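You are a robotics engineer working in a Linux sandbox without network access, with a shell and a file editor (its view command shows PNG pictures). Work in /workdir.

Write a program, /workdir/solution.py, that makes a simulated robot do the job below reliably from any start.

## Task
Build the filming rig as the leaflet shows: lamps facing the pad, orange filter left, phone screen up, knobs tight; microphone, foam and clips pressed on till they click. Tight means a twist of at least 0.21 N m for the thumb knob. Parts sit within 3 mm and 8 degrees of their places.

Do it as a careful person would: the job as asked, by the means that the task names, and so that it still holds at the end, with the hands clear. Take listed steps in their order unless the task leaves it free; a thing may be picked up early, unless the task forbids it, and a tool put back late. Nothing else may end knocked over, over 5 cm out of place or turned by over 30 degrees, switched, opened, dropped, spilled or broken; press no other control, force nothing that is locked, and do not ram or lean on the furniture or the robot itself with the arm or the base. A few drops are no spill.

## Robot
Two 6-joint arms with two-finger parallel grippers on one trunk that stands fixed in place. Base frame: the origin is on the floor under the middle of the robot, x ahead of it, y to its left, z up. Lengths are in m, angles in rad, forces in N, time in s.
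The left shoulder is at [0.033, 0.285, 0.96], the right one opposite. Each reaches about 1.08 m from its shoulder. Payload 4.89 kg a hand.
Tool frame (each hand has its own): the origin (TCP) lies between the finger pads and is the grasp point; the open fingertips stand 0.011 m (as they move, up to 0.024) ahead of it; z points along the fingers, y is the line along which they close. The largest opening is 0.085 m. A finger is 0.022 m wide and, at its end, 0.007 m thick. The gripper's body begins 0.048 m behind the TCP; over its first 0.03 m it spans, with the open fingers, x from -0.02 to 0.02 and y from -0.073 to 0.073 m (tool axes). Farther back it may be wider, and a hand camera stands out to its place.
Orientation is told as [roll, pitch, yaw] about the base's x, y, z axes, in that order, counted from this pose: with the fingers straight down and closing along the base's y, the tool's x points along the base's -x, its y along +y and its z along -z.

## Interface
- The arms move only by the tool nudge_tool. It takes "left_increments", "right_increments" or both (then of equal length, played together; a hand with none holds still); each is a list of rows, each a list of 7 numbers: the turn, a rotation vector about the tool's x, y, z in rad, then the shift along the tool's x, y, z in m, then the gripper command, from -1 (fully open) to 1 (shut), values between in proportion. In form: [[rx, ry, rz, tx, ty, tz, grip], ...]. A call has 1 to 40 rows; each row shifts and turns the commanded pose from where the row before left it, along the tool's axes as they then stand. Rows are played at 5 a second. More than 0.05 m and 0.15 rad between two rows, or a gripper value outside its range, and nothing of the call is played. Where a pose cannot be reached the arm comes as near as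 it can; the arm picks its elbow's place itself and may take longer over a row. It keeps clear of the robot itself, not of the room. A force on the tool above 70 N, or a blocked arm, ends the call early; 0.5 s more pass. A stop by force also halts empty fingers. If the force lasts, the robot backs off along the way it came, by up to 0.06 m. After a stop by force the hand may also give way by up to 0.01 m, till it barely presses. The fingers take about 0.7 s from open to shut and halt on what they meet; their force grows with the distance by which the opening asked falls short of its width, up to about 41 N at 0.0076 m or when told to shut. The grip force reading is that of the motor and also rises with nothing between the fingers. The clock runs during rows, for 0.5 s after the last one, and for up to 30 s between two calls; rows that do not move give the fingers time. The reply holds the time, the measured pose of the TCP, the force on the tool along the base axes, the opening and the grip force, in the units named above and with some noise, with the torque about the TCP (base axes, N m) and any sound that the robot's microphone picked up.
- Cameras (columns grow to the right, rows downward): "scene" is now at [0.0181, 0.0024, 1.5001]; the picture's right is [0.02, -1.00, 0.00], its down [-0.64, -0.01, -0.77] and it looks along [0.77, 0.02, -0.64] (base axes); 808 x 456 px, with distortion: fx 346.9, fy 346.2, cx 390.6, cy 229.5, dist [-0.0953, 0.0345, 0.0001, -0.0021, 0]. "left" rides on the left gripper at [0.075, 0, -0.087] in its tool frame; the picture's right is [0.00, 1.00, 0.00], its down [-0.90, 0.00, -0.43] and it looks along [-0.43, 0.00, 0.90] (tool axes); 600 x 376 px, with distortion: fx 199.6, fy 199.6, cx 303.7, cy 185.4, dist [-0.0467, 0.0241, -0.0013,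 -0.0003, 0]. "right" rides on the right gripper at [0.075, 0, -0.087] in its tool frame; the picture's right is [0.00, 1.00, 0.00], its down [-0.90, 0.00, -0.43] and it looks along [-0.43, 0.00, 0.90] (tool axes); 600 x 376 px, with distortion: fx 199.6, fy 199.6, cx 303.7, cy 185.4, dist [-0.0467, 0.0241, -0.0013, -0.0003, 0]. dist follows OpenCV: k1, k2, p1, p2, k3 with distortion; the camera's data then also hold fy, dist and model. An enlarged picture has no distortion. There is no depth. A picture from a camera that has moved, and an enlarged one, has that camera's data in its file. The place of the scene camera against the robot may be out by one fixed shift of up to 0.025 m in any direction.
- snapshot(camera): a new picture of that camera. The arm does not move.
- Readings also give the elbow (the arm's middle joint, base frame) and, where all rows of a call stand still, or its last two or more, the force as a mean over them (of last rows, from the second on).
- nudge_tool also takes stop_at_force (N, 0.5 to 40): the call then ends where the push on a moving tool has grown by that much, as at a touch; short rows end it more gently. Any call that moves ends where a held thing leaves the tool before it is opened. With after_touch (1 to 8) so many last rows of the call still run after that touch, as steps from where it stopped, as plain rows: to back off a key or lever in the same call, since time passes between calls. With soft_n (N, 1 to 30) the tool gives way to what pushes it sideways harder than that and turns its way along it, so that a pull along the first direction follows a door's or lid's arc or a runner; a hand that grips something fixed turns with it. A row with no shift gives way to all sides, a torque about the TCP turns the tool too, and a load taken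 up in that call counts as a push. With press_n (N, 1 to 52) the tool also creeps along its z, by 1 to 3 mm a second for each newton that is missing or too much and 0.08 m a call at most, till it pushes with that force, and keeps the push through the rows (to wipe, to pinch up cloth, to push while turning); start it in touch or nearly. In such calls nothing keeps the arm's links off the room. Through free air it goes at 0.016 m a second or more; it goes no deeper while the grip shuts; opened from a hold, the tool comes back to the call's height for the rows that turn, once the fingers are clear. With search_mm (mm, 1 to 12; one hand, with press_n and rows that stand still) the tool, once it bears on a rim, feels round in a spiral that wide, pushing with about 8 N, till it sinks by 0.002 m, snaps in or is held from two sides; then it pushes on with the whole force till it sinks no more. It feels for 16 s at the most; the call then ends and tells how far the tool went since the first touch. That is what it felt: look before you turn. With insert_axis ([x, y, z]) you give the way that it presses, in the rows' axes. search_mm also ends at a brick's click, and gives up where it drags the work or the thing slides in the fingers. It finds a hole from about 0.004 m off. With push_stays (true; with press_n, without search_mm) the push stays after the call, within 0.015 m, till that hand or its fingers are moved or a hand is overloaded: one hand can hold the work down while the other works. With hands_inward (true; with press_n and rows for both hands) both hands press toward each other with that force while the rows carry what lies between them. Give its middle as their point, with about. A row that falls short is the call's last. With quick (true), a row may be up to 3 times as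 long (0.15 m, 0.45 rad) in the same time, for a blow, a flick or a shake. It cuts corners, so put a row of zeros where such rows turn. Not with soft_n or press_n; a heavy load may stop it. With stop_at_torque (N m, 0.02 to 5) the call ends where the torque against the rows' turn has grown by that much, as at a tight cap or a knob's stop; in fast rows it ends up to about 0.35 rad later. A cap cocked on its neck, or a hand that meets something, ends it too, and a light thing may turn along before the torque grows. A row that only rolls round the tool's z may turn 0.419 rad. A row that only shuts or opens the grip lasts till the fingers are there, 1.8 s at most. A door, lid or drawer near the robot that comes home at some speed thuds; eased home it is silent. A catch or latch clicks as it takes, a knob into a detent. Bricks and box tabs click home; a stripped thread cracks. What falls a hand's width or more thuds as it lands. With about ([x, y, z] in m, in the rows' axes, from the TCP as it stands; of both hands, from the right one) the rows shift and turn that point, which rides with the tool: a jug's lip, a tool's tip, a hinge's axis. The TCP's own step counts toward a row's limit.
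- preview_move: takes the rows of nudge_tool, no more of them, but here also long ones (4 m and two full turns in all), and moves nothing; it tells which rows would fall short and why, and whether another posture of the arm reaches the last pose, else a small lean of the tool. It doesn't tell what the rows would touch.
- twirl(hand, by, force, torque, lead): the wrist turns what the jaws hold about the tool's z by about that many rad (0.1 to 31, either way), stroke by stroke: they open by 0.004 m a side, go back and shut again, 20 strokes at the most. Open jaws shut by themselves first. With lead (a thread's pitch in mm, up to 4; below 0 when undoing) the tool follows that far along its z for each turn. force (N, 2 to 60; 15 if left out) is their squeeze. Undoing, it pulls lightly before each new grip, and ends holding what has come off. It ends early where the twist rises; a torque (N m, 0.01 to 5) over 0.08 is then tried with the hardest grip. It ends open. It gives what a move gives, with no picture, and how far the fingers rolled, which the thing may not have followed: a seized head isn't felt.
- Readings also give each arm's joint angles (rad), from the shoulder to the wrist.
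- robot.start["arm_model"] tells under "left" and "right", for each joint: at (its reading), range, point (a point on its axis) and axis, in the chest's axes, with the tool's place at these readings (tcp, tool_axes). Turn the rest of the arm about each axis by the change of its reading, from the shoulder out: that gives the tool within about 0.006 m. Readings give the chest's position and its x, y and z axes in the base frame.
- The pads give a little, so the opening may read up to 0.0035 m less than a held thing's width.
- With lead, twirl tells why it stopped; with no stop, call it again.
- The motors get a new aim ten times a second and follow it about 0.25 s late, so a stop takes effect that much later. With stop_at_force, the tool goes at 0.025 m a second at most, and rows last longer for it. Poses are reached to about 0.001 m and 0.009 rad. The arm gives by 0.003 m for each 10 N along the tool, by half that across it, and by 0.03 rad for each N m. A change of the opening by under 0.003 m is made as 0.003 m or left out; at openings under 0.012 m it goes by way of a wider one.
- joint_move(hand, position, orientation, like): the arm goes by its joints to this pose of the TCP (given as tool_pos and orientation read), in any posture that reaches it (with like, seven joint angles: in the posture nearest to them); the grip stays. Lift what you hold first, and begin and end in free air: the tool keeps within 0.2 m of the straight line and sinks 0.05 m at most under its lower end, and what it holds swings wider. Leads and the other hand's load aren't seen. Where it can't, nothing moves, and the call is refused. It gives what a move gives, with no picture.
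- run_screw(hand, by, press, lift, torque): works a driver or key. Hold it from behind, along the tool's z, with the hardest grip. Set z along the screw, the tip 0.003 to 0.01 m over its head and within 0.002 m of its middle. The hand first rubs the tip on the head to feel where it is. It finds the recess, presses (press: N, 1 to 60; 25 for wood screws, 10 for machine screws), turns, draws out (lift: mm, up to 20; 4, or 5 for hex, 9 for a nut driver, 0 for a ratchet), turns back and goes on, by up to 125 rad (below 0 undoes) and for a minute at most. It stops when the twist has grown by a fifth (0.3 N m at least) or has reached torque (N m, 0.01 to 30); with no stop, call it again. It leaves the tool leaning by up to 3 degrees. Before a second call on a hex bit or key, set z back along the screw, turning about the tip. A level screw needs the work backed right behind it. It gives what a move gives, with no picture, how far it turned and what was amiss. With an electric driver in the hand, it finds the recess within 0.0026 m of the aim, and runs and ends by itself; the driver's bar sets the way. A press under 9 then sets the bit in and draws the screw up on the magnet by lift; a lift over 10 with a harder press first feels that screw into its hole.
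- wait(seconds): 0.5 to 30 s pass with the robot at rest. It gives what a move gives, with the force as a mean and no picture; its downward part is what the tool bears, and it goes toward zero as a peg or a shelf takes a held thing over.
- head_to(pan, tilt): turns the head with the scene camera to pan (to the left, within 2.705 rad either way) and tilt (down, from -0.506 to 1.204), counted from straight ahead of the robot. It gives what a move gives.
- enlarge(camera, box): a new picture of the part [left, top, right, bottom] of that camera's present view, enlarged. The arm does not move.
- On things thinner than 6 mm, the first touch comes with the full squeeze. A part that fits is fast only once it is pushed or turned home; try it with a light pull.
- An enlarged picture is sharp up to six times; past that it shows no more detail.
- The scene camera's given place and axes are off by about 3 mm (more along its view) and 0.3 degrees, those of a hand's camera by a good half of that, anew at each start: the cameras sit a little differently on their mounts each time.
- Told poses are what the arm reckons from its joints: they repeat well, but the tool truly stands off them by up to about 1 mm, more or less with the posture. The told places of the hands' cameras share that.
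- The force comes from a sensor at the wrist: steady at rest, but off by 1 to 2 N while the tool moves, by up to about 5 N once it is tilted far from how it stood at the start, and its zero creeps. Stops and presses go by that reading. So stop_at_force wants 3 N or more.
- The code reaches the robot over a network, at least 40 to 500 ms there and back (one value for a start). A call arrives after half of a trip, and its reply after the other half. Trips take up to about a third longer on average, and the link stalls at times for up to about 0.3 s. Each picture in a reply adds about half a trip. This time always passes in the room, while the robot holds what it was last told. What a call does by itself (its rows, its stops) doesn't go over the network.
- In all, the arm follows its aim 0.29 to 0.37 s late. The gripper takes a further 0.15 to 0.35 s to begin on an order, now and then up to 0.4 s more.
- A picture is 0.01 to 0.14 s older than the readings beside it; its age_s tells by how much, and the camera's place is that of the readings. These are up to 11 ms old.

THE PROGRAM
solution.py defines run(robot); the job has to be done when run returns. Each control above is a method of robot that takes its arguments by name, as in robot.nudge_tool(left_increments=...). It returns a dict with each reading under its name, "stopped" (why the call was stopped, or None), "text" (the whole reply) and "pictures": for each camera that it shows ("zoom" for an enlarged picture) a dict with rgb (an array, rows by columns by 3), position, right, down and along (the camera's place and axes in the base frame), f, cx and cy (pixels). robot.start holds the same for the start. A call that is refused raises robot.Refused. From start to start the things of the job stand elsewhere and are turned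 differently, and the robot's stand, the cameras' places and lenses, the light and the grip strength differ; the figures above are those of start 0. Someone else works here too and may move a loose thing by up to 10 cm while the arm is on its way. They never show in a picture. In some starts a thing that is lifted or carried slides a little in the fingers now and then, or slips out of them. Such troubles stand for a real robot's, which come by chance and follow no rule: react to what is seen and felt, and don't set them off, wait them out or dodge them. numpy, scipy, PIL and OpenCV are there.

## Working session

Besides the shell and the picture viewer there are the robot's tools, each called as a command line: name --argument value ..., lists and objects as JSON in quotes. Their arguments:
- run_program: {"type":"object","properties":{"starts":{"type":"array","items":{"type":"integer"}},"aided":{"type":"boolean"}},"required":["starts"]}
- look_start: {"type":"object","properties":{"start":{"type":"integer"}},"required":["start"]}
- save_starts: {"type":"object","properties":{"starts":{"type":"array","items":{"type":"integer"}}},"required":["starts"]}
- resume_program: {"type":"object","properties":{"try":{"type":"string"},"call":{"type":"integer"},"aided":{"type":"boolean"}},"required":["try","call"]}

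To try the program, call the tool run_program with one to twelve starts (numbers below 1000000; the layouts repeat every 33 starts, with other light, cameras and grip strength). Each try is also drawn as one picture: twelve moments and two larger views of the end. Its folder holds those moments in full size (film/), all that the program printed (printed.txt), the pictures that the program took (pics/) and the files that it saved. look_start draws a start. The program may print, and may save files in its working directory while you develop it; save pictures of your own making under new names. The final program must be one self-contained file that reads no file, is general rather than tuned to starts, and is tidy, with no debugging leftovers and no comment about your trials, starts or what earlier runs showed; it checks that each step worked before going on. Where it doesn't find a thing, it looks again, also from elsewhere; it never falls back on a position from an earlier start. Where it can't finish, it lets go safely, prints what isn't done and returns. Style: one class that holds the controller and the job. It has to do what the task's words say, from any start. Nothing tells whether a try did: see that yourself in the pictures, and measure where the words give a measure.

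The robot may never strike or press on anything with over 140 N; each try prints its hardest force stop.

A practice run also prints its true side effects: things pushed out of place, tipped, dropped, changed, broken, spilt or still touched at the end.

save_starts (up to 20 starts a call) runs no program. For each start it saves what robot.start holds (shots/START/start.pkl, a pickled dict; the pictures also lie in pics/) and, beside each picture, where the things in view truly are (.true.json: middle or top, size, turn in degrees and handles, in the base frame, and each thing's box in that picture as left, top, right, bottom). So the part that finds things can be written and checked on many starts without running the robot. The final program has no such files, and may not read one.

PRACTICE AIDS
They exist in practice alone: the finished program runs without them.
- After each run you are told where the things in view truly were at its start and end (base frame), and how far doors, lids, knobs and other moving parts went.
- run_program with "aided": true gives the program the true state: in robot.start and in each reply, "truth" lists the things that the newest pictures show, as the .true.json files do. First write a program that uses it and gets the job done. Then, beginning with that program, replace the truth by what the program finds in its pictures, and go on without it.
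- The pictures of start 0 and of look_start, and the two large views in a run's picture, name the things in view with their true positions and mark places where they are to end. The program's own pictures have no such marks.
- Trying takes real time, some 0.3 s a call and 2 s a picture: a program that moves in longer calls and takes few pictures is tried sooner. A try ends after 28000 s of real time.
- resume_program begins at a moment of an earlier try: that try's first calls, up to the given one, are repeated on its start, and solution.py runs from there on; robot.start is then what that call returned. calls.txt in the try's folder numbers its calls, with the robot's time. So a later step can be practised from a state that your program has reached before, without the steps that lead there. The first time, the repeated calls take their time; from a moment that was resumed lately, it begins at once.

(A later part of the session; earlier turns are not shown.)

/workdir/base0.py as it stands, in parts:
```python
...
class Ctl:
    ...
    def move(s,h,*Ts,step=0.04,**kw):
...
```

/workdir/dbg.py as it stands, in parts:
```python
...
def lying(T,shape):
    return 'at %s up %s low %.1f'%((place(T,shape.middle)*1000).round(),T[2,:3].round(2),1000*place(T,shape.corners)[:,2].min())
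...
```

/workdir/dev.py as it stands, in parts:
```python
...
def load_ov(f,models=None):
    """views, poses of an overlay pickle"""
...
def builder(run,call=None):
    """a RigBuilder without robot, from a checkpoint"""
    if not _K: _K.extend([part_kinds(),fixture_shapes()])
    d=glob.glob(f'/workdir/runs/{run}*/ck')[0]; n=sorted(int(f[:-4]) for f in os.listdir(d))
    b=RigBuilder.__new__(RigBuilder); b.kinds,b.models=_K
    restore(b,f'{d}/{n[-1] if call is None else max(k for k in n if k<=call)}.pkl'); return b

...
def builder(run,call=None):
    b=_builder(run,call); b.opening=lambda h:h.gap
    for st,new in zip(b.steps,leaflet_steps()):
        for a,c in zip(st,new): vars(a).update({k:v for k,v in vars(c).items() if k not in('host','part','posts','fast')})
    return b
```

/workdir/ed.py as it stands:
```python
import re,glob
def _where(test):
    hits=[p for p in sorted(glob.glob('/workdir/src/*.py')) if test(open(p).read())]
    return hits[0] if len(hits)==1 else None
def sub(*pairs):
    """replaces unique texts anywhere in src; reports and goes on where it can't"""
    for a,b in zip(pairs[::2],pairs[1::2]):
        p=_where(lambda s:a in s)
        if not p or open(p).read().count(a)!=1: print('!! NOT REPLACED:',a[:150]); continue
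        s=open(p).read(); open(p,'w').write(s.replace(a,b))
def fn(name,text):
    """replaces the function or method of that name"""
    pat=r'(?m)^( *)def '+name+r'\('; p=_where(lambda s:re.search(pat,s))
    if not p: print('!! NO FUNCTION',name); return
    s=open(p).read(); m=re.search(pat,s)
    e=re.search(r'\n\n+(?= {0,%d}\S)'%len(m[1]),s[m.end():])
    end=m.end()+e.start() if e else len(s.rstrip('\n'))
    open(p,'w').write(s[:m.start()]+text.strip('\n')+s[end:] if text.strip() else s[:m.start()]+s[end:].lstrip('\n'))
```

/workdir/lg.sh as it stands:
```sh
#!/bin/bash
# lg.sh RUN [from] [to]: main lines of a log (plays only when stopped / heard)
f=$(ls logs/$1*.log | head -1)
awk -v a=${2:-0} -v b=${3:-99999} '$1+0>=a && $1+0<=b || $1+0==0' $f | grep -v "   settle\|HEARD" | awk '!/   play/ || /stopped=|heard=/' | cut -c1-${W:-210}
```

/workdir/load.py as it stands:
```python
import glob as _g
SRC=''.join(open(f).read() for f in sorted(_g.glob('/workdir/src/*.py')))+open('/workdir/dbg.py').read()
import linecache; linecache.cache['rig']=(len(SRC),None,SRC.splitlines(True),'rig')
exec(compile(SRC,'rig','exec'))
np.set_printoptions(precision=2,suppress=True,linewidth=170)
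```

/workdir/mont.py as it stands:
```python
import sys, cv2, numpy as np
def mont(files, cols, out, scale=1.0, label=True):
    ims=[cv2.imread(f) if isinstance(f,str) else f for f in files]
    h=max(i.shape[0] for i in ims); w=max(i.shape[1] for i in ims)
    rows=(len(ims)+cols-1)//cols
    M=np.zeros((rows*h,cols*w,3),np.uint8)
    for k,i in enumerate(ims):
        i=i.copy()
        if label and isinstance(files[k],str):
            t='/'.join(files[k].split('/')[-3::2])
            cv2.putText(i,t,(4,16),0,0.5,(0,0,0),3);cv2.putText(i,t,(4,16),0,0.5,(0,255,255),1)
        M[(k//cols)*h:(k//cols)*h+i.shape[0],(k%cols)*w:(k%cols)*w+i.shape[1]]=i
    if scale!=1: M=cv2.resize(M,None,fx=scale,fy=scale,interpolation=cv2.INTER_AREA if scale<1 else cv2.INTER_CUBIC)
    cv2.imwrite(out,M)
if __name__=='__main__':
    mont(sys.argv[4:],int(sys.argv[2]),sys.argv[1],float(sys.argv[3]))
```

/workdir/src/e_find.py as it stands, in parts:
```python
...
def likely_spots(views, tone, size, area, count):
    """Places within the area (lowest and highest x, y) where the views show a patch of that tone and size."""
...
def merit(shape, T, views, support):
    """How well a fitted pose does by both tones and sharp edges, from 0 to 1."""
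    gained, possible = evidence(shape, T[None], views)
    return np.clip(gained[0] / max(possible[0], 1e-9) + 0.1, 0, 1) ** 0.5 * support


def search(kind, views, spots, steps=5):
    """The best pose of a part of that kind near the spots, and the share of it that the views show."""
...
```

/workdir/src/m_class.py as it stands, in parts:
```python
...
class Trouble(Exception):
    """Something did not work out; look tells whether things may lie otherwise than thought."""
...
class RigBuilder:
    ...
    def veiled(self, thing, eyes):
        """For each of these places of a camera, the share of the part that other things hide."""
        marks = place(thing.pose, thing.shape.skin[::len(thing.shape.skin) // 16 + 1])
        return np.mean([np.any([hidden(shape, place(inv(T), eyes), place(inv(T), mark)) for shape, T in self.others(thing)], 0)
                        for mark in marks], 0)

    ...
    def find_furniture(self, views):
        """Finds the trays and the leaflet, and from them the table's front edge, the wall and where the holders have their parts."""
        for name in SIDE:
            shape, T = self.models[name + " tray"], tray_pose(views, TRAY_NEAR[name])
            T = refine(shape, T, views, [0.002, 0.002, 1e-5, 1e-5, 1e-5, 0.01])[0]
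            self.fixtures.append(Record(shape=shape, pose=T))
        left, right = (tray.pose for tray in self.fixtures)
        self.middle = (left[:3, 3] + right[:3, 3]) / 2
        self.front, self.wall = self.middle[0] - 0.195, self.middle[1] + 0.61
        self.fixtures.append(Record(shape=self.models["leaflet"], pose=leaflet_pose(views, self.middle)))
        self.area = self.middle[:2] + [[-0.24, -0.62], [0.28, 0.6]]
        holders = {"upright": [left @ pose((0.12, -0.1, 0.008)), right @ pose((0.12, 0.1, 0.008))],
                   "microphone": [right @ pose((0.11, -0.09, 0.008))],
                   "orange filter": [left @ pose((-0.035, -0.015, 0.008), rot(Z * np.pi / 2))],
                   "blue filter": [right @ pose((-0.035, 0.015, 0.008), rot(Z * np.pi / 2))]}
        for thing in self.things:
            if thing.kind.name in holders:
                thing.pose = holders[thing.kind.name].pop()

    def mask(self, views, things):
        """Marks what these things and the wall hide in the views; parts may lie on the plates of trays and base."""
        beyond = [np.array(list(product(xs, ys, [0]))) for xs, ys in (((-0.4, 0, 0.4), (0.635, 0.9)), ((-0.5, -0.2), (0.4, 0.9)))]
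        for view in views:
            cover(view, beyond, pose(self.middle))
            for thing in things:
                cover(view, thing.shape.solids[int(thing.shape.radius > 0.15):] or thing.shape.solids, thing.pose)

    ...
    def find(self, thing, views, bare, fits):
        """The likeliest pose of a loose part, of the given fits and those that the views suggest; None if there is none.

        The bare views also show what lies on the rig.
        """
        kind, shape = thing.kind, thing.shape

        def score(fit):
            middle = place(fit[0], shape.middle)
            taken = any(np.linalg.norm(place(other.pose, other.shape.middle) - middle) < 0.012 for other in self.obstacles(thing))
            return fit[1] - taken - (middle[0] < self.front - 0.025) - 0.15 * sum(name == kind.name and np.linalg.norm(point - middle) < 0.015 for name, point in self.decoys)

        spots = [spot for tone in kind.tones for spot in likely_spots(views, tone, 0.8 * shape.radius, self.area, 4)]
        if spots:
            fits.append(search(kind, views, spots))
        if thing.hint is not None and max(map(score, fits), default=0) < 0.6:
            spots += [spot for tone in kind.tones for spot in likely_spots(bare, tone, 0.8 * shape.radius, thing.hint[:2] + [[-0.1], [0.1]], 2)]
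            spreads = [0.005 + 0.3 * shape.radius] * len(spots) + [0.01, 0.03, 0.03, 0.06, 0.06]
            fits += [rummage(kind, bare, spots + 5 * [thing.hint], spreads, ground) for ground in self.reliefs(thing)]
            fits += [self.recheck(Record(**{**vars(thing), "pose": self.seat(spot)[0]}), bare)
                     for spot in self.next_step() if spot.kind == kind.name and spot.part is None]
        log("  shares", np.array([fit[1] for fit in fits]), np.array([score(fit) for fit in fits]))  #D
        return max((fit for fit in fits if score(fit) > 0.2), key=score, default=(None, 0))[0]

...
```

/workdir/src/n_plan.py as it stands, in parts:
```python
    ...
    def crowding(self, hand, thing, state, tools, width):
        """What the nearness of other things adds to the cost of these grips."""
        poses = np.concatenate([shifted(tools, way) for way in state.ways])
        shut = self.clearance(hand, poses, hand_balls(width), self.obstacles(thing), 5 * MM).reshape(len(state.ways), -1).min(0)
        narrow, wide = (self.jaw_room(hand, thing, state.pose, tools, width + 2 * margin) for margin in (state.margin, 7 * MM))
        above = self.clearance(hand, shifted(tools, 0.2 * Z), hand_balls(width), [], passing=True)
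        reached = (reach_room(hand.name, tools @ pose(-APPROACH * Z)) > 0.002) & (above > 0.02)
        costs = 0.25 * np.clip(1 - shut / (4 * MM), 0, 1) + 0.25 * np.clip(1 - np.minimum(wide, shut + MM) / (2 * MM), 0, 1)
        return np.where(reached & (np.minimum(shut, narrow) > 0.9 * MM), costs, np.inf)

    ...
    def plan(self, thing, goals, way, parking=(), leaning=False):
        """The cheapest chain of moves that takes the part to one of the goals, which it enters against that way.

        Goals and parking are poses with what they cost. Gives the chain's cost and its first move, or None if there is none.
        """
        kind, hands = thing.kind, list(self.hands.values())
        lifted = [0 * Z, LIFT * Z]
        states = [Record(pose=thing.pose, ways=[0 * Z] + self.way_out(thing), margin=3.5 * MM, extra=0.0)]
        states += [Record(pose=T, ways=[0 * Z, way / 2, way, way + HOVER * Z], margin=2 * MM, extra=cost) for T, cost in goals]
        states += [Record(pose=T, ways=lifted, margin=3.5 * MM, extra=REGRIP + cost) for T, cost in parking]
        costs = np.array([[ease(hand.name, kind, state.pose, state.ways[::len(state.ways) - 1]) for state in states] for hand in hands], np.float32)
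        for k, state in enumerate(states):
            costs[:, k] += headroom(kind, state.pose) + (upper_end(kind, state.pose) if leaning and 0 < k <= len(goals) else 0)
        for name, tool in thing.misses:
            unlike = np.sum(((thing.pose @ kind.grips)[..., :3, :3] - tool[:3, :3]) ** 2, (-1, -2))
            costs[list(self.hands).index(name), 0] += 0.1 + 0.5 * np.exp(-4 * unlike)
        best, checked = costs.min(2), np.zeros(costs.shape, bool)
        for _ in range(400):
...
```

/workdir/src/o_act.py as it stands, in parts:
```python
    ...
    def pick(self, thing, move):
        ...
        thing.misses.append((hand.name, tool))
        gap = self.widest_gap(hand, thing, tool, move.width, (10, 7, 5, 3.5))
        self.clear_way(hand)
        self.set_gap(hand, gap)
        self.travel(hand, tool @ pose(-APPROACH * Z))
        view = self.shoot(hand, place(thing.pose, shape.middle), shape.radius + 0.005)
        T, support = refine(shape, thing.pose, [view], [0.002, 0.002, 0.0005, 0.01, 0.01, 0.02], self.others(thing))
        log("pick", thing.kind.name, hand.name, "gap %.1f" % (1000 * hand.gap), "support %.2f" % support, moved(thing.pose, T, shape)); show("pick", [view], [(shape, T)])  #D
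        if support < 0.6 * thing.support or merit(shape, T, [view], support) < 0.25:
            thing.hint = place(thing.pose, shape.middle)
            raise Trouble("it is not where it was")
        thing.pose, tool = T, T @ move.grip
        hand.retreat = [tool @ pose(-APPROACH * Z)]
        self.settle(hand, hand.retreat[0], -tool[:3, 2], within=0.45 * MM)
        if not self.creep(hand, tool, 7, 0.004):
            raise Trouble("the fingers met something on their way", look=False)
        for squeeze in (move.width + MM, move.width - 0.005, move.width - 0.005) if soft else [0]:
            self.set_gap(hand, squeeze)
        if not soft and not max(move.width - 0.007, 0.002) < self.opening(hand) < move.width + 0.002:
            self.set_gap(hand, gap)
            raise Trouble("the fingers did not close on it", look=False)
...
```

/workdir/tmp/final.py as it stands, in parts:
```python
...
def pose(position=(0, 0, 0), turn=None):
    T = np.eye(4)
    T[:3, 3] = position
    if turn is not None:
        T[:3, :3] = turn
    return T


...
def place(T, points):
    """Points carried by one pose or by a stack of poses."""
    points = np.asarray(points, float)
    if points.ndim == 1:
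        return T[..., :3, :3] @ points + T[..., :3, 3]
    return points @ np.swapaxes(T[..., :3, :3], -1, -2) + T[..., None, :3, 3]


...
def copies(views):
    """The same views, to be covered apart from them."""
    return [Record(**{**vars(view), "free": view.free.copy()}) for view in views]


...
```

View /workdir/tmp/m.png

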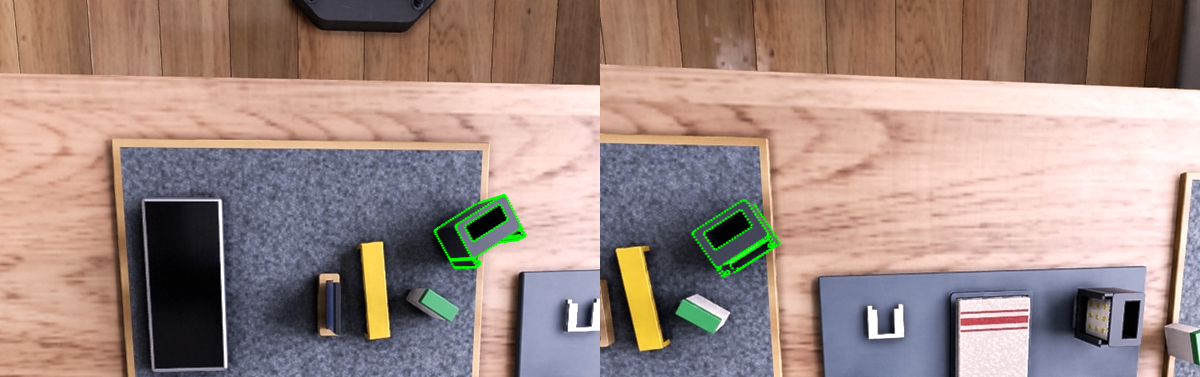

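```bash
cd /workdir; sed -n 20,58p logs/028_start4.log | cut -c1-130; grep -n "stock" -B1 logs/027_start16.log | sed -n '/ 1[0-9][0-9] /p' | cut -c1-140 | tail -22
```

```text
  33    84    play left 32 {} miss [-0.1  1.1 -0.5] [0.1 0.1 0.2] F [ 0.  -0.3  0. ] open 85.0 
  35    99    play left 13 {} miss [ 0.2 -0.2  0.3] [0.1 0.3 0.3] F [ 1.  -0.6 -1.2] open 85.0 
  37   102    play left 12 {} miss [ 0.4 -0.6  0.3] [-0.   0.2  0.1] F [ 0.   1.1 -0.2] open 85.0 
  38   102 base 0.93 d [-0.8  1.8  0.1] r [ 0.   0.  -0.3] at [804. 114. 760.] up [-0. -0.  1.] low 740.3
  38   102   recheck orange filter 0.85 0.45 d [ 0.8 -0.8  0.2] r [ 0.   0.2 -0.1]
  38   102   recheck blue filter 0.73 0.28 d [2.9 2.2 0. ] r [-0.3  0.2 -0.5]
  38   102   recheck upright 0.90 0.55 d [ 1.3  0.9 -0. ] r [0.2 0.1 0.1]
  38   102   recheck upright 0.82 0.45 d [ 0.7 -0.6 -0. ] r [-0.   0.  -0.6]
  38   102   recheck microphone 0.93 0.65 d [1.  0.9 0.1] r [-0.1  0.2 -0. ]
  38   102   shares [0.72] [0.72]
  38   102 stock bridge at [769. 476. 760.] up [-0.09  0.03 -1.  ] low 747.1 
  38   102   shares [0.76] [0.76]
  38   102 stock phone at [ 731. -286.  761.] up [0. 0. 1.] low 756.6 
  38   102   shares [0.78] [0.78]
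  38   102 stock pad at [882. 420. 755.] up [0. 0. 1.] low 748.2 
  38   102   shares [0.92 0.14] [0.92 0.14]
  38   102 stock orange filter at [759. 400. 774.] up [0. 0. 1.] low 748.0 d [0. 0. 0.] r [0. 0. 0.]
  38   102   shares [0.66 0.36] [0.66 0.36]
  38   102 stock blue filter at [ 741. -180.  774.] up [-0. -0.  1.] low 748.0 d [0. 0. 0.] r [0. 0. 0.]
  38   102   shares [0.93] [0.93]
  38   102 stock upright at [916. 320. 834.] up [-0.  0.  1.] low 748.0 d [0. 0. 0.] r [0. 0. 0.]
  38   102   shares [0.75] [0.75]
  38   102 stock clip at [858. 302. 757.] up [-0.  0.  1.] low 748.1 
  38   102   shares [0.55] [0.55]
  38   102 stock clip at [ 732. -145.  757.] up [-0. -0.  1.] low 747.8 
  38   102   shares [1.] [1.]
  38   102 stock foam at [943. -53. 760.] up [-0.26 -0.16  0.95] low 739.6 
  38   102   shares [0.89] [0.89]
  38   102 stock battery at [781. 276. 767.] up [ 0. -0.  1.] low 748.1 
  38   102   shares [0.6] [0.6]
  38   102 stock battery at [ 746. -105.  767.] up [-0. -0.  1.] low 748.0 
  38   102   shares [0.66] [0.66]
  38   102 stock lamp at [598. 322. 760.] up [ 0. -1.  0.] low 740.0 
  38   102   shares [0.36] [-0.64]
  38   102 stock lamp  
  38   102   shares [0.98] [0.98]
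  38   102 stock knob at [ 830. -140.  757.] up [ 0. -0.  1.] low 747.9 
  38   102   shares [0.92] [0.92]
  38   102 stock knob at [766. 350. 758.] up [-0. -0.  1.] low 748.3 
239- 184   496   shares [0.65 0.16] [0.65 0.16]
240: 184   496 stock orange filter at [747. 309. 774.] up [0. 0. 1.] low 748.0 d [0. 0. 0.] r [0. 0. 0.]
241- 184   496   shares [0.47 0.35] [0.47 0.35]
242: 184   496 stock blue filter at [ 744. -278.  774.] up [0. 0. 1.] low 748.0 d [0. 0. 0.] r [0. 0. 0.]
245- 184   496   shares [0.73 0.65 0.   0.  ] [-0.27 -0.35  0.    0.  ]
246: 184   496 stock lamp  
```

```bash
cd /workdir; export OMP_NUM_THREADS=1 PYTHONPATH=.:$PYTHONPATH
cat > tmp/e.py <<'E'
from ed import *
sub('''        spots = [spot for tone in kind.tones for spot in likely_spots(views, tone, 0.8 * shape.radius, self.area, 4)]
        if spots:
            fits.append(search(kind, views, spots))
''','''        spots = untried = [spot for tone in kind.tones for spot in likely_spots(views, tone, 0.8 * shape.radius, self.area, 4)]
        while untried:
            fits.append(search(kind, views, untried))
            untried = sorted(untried, key=lambda spot: np.linalg.norm(spot - place(fits[-1][0], shape.middle)))[1:]
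            untried = [spot for spot in untried if score(fits[-1]) < fits[-1][1] and np.linalg.norm(spot - fits[-1][0][:3, 3]) > 0.05]
''','[[-0.24, -0.62], [0.28, 0.6]]','[[-0.22, -0.62], [0.28, 0.6]]')
E
python tmp/e.py
for a in "13 176 262" "18 264 356" "15 390 445"; do set -- $a; echo == $1; W=170 ./lg.sh 028_start$1 $2 $3 | grep -v "settle\|   play \|recheck\|RESULT\|checkpoint\|d \[0. 0. 0.\] r \[0. 0. 0.\]" | head -32; done
```

```text
== 13
 178   438 inspect lamp support 0.91 of [0.91 0.91] [0.73 0.73] d [-0.2 -1.1  0.4] r [0.2 0.  0.2] at [663. 212. 773.] up [0. 0. 1.] low 748.6
 178   438 PLAN left lamp 0.08 left True tilt [0.22 0.13] w 39.70
 181   444 pick lamp left gap 59.7 support 0.69 d [3.7 0.6 0. ] r [0.  0.1 0.1]
 181   444 TROUBLE it is not where it was
 213   512 rig [0.69 0.67] d [ 0.6  0.8 -0.5] r [-0.1  0.  -0.4]
 218   536 base 0.81 d [-0.4  2.3  0.2] r [-0.   0.   0.3] at [788. -32. 761.] up [-0. -0.  1.] low 741.2
 218   536   shares [0.88 0.47] [0.88 0.47]
 218   536   shares [0.71 0.37] [0.71 0.37]
 218   536   shares [0.21 0.68 0.8  0.  ] [ 0.21 -0.32 -0.2   0.  ]
 218   536   shares [0.86 0.57] [ 0.86 -0.43]
 223   576 inspect lamp support 0.67 of [0.67 0.67 0.63 0.68 0.64 0.65] [0.   0.14 0.   0.   0.   0.  ] d [-10.3   1.   -7.3] r [-46.  106.5  92.3] at [653. 213. 766.] up
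 223   576 TROUBLE it is not where it was
 255   647 rig [0.72 0.7 ] d [ 0.7 -4.1 -1.2] r [-0.1  0.   0.1]
 260   671 base 0.69 d [-0.6  3.4  0.1] r [ 0.  0. -0.] at [788. -32. 761.] up [-0. -0.  1.] low 741.3
 260   671   shares [0.88 0.4 ] [0.88 0.4 ]
 260   671   shares [0.83 0.39] [0.83 0.39]
 260   671   shares [0.41 0.52 0.  ] [0.41 0.52 0.  ]
 260   671 stock lamp at [713. 247. 774.] up [ 0.09 -0.04  0.99] low 748.8 
== 18
 267   729 inspect battery support 0.75 of [0.73 0.72 0.7  0.66 0.75] [0.54 0.54 0.54 0.47 0.56] d [0.5 0.6 0.1] r [0.5 0.3 0.2] at [928. 288. 754.] up [-0.01  1.   -0.01
 267   729 PLAN left battery 3.04 left False tilt [30.46 60.  ] w 10.80
 270   740 pick battery left gap 30.8 support 0.90 d [ 0.2 -0.1 -0. ] r [-0.  0. -0.]
 270   740 TROUBLE it is not where it was
 302   816 rig [0.73 0.73] d [ 0.5  0.3 -1.2] r [-0.  -0.  -0.2]
 306   841 base 0.79 d [ 0.9  0.1 -0.2] r [-0.  0. -0.] at [817. 183. 761.] up [ 0. -0.  1.] low 740.7
 306   841   shares [0.91 0.75] [0.91 0.75]
 310   857 inspect battery support 0.93 of [0.93 0.93] [0.84 0.84] d [ 0.2 -0.9 -1.7] r [-0.2 -0.9 -0.2] at [928. 287. 752.] up [ 0.01  1.   -0.01] low 738.2
 310   857 PLAN left battery 3.80 left False tilt [30.47 60.  ] w 10.80
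 313   868 TROUBLE it is not where it was
 345   945 rig [0.79 0.77] d [-0.7  0.  -0.1] r [-0.  -0.   0.3]
 349   964 base 0.81 d [ 0.2 -0.4 -0.1] r [-0.   0.  -0.1] at [816. 183. 761.] up [ 0. -0.  1.] low 740.8
 349   964   shares [0.88] [0.88]
 353   977 inspect battery support 0.96 of [0.96 0.96] [0.87 0.87] d [ 0.4  0.  -0.9] r [-0.5  0.4 -0.3] at [929. 287. 751.] up [0. 1. 0.] low 737.5
 353   977 PLAN left battery 4.01 left False tilt [0.26 0.  ] w 10.80
 356   988 pick battery left gap 30.8 support 0.94 d [-0.3 -0.1  0.1] r [-0.1  0.   0. ]
== 15
 390  1014 inspect knob support 0.96 of [0.96 0.97] [0.85 0.83] d [ 0.3  0.1 -0.4] r [-0.2 -0.   0.1] at [734. 342. 757.] up [ 0. -0.  1.] low 747.7
 390  1014 PLAN right knob 0.24 left True tilt [0.18 0.07] w 31.80
 393  1022 pick knob left gap 51.8 support 0.98 d [ 0.3 -1.1  0. ] r [-0.  0.  0.]
 397  1033 TROUBLE the fingers did not close on it
 402  1043 inspect knob support 0.42 of [0.42 0.39 0.45 0.45 0.48 0.46 0.46] [0. 0. 0. 0. 0. 0. 0.] d [-0.3 -0.6 -1.1] r [0.1 0.  0. ] at [734. 341. 756.] up [-0. -0.  1.
 402  1043 TROUBLE it is not where it was
 434  1129 rig [0.74 0.74] d [ 0.   1.6 -0.5] r [ 0.   0.1 -0. ]
 438  1163 base 0.85 d [-0.1 -2.2 -0.1] r [-0.  -0.  -0.1] at [797. 136. 761.] up [-0.  0.  1.] low 740.6
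 444  1179   shares [0.42 0.82 0.82 0.   0.  ] [-0.58  0.82  0.82  0.    0.  ]
 444  1179 stock knob at [795. 408. 757.] up [-0. -0.  1.] low 748.0 
```

```bash
cd /workdir; export OMP_NUM_THREADS=1 PYTHONPATH=.:$PYTHONPATH; grep "pick battery" logs/028_start18.log | cut -c1-120; d=runs/028_start18/ov; python mont.py tmp/m.png 3 0.75 $d/0270_pick0.jpg $d/0313_pick0.jpg $d/0356_pick0.jpg runs/028_start13/ov/0181_pick0.jpg runs/028_start17/ov/0878_inspect{0,1}.jpg; W=170 ./lg.sh 028_start17 835 910 | grep -v "settle\|   play \|recheck\|checkpoint"
```

```text
 241   662 pick battery right gap 30.8 support 0.92 d [ 0.5  0.7 -0. ] r [-0.   0.   0.2]
 270   740 pick battery left gap 30.8 support 0.90 d [ 0.2 -0.1 -0. ] r [-0.  0. -0.]
 313   868 pick battery left gap 30.8 support 0.00 d [0. 0. 0.] r [0. 0. 0.]
 356   988 pick battery left gap 30.8 support 0.94 d [-0.3 -0.1  0.1] r [-0.1  0.   0. ]
 375  1040 pick battery left gap 30.8 support 1.00 d [ 0.2 -1.8  0.2] r [ 0.1 -0.   0.1]
 835  2201 hold [0.88 0.59 0.77 0.85 0.86 0.88 0.8 ] d [4.3 0.  4.6] r [-0.3 -0.6 -0.1] open 56.1 2 SLID
 837  2203 hold [0.87 0.79 0.85 0.82 0.82 0.86 0.79] d [0.1 0.  0. ] r [ 0.  -0.1  0. ] open 56.1 2 
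 841  2211 IN short 6.4 off [-0.2  0.1  6.4] r [-0.  -0.2  0.1] F [-0.3 -0.5  2. ]
 842  2218 IN searched short 1.2 off [-1.7  0.3  1.2] r [-0.2  0.7  0.2] F [ 0.  -1.3  7.4]
 845  2222 RESULT phone 1 0.90 [-1.47 -0.4   1.67] 0.5 deg
 849  2233 inspect clip support 0.89 of [0.53 0.89] [0.41 0.87] d [0.4 0.6 9.6] r [ -0.6   0.1 179.5] at [ 818. -151.  759.] up [ 0.01 -0.    1.  ] low 749.4
 849  2233 PLAN left clip 0.75 right True tilt [14.61 15.13] w 71.00
 852  2244 pick clip right gap 85.0 support 0.88 d [ 1.7  1.8 -0. ] r [0.  0.1 0.1]
 857  2255 hold [0.96 0.96] d [-0.1 -0.   0.7] r [-0.2  0.3  0.2] open 70.7 1 
 861  2265   peek spread 0.51
 861  2265 host bridge 2 support 0.98 d [ 1.32 -1.07 -0.36] r [-0.01  0.    0.1 ] lean [-0.34 -0.12]
 863  2267 hold [0.99 0.99] d [-0.8  0.   1. ] r [-0.1 -0.1  0. ] open 70.7 4 
 867  2277 IN short 1.3 off [-0.8  0.5  1.3] r [ 0.1 -0.3 -0.2] F [0.1 0.9 2.9]
 869  2283 PUSHED 24 [-1.1  0.7  4. ]
 873  2288 RESULT left clip 1 0.89 [ 1.38 -0.43 -0.2 ] 0.5 deg
 878  2308 inspect clip support 0.97 of [0.96 0.97] [0.86 0.89] d [ 0.2  2.  -3.9] r [-3.1 -0.5 -2. ] at [959. 238. 748.] up [ 1. -0.  0.] low 740.2
 878  2308 TROUBLE no grip serves
 882  2317 inspect clip support 0.96 of [0.96 0.96] [0.89 0.89] d [-0.1  0.3 -1.4] r [-0.4 -0.1 -0.1] at [959. 238. 747.] up [1.   0.   0.01] low 738.7
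 882  2317 TROUBLE no grip serves
 886  2325 inspect clip support 0.99 of [0.99 0.97] [0.95 0.94] d [-0.2 -0.4  0.9] r [-1.3 -0.6  0.1] at [959. 238. 748.] up [1.   0.   0.03] low 739.3
 886  2325 PLAN right clip 5.21 left False tilt [14.92 15.  ] w 3.80
 890  2342 pick clip left gap 13.8 support 1.00 d [-0.2 -1.3 -0.1] r [ 0.1 -0.   0. ]
 896  2353 hold [0.97 0.97] d [1.4 0.1 0.7] r [ 0.   0.2 -0.2] open 5.3 1 
 898  2361 hold [0.9  0.83 0.8  0.75 0.82 0.67 0.89] d [-0.   0.   0.3] r [ 0.   0.3 -0.2] open 4.7 2 
 900  2367 PUT off [-0.9 -0.   0.1] r [ 0.1 -0.1  0.3] F [-0.3 -1.4 -1.6]
 906  2378 inspect clip support 0.79 of [0.79 0.79] [0.7 0.7] d [-0.7 -1.  -0.4] r [ 0.1 -0.8 -0.4] at [644. 207. 747.] up [1.   0.   0.01] low 738.6
 906  2378 PLAN right clip 2.32 left True tilt [59.41 29.88] w 71.00
 909  2389 pick clip left gap 85.0 support 0.81 d [ 0.   1.2 -0. ] r [ 0.1 -0.2  0.1]
```

View /workdir/tmp/m.png

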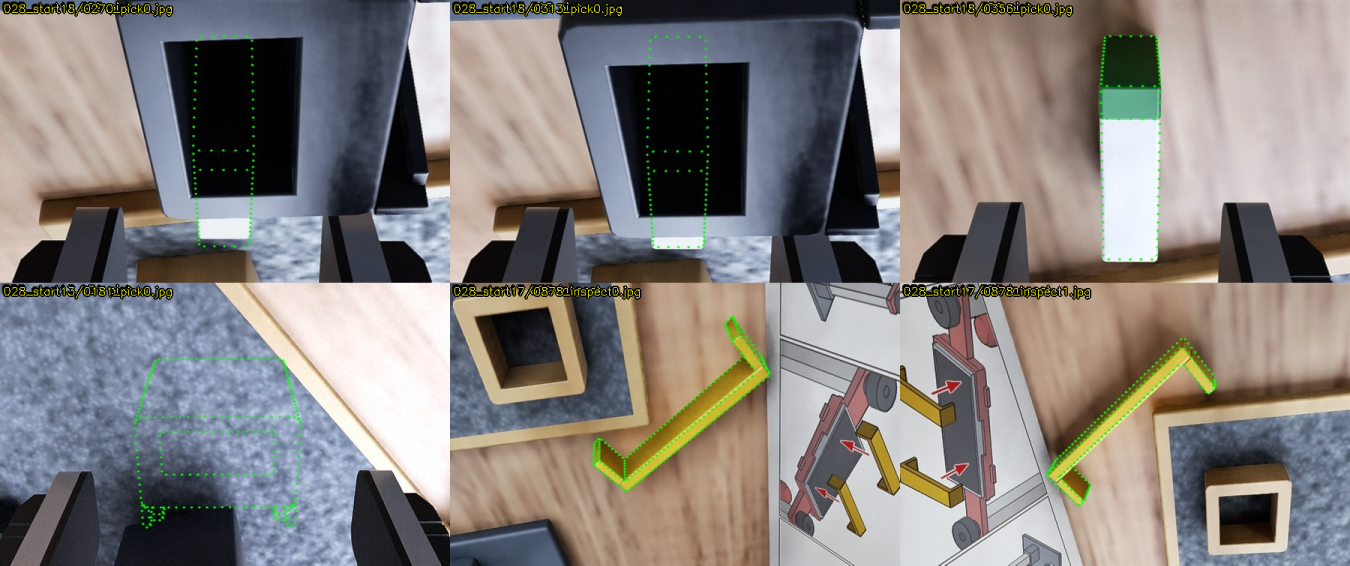

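```bash
cd /workdir; export OMP_NUM_THREADS=1 PYTHONPATH=.:$PYTHONPATH
cat > tmp/e.py <<'E'
from ed import *
sub('''        if support < 0.6 * thing.support or merit(shape, T, [view], support) < 0.25:
            thing.hint = place(thing.pose, shape.middle)
            raise Trouble("it is not where it was")
        thing.pose, tool = T, T @ move.grip
''','''        if support > 0.6 * thing.support and merit(shape, T, [view], support) > 0.25:
            thing.pose, tool = T, T @ move.grip
        elif self.veiled(thing, view.pose[None, :3, 3])[0] < 0.4:
            thing.hint = place(thing.pose, shape.middle)
            raise Trouble("it is not where it was")
''',
'''(np.minimum(shut, narrow) > 0.9 * MM)''','''(np.minimum(shut, narrow) > 0.9 * MM - state.daring)''',
'''margin=3.5 * MM, extra=0.0)]''','''margin=3.5 * MM, daring=0.3 * MM * self.mishaps, extra=0.0)]''',
'''margin=2 * MM, extra=cost)''','''margin=2 * MM, daring=0.0, extra=cost)''',
'''margin=3.5 * MM, extra=REGRIP + cost)''','''margin=3.5 * MM, daring=0.0, extra=REGRIP + cost)''')
E
python tmp/e.py; cat > tmp/t.py <<'E'
from dev import *
load.log=lambda *a:print(*a); load.show=lambda *a:None
b=builder('028_start18',270); vs,Ts=load_ov('runs/028_start18/ov/0270_pick.pkl',b.models)
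t=min([t for t in b.things if t.kind.name=='battery'],key=lambda t:np.linalg.norm(t.pose[:3,3]-Ts[0][:3,3])); t.pose=Ts[0]
print(b.veiled(t,vs[0].pose[None,:3,3]))
b=builder('028_start4',196); vs,Ts=load_ov('runs/028_start4/ov/0196_survey.pkl',b.models)
lamp=[t for t in b.things if t.kind.name=='lamp' and t.pose is None][0]
b.mask(vs,b.fixtures); bare=copies(vs); b.mask(vs,[t for t in b.things if t.pose is not None])
print(lying(b.find(lamp,vs,bare,[]),lamp.shape))
E
python tmp/t.py
```

```text
[0.81]
  shares [0.68 0.6  0.43] [-0.32 -0.4   0.43]
at [863.   1. 760.] up [-0.99 -0.11 -0.05] low 740.2
```

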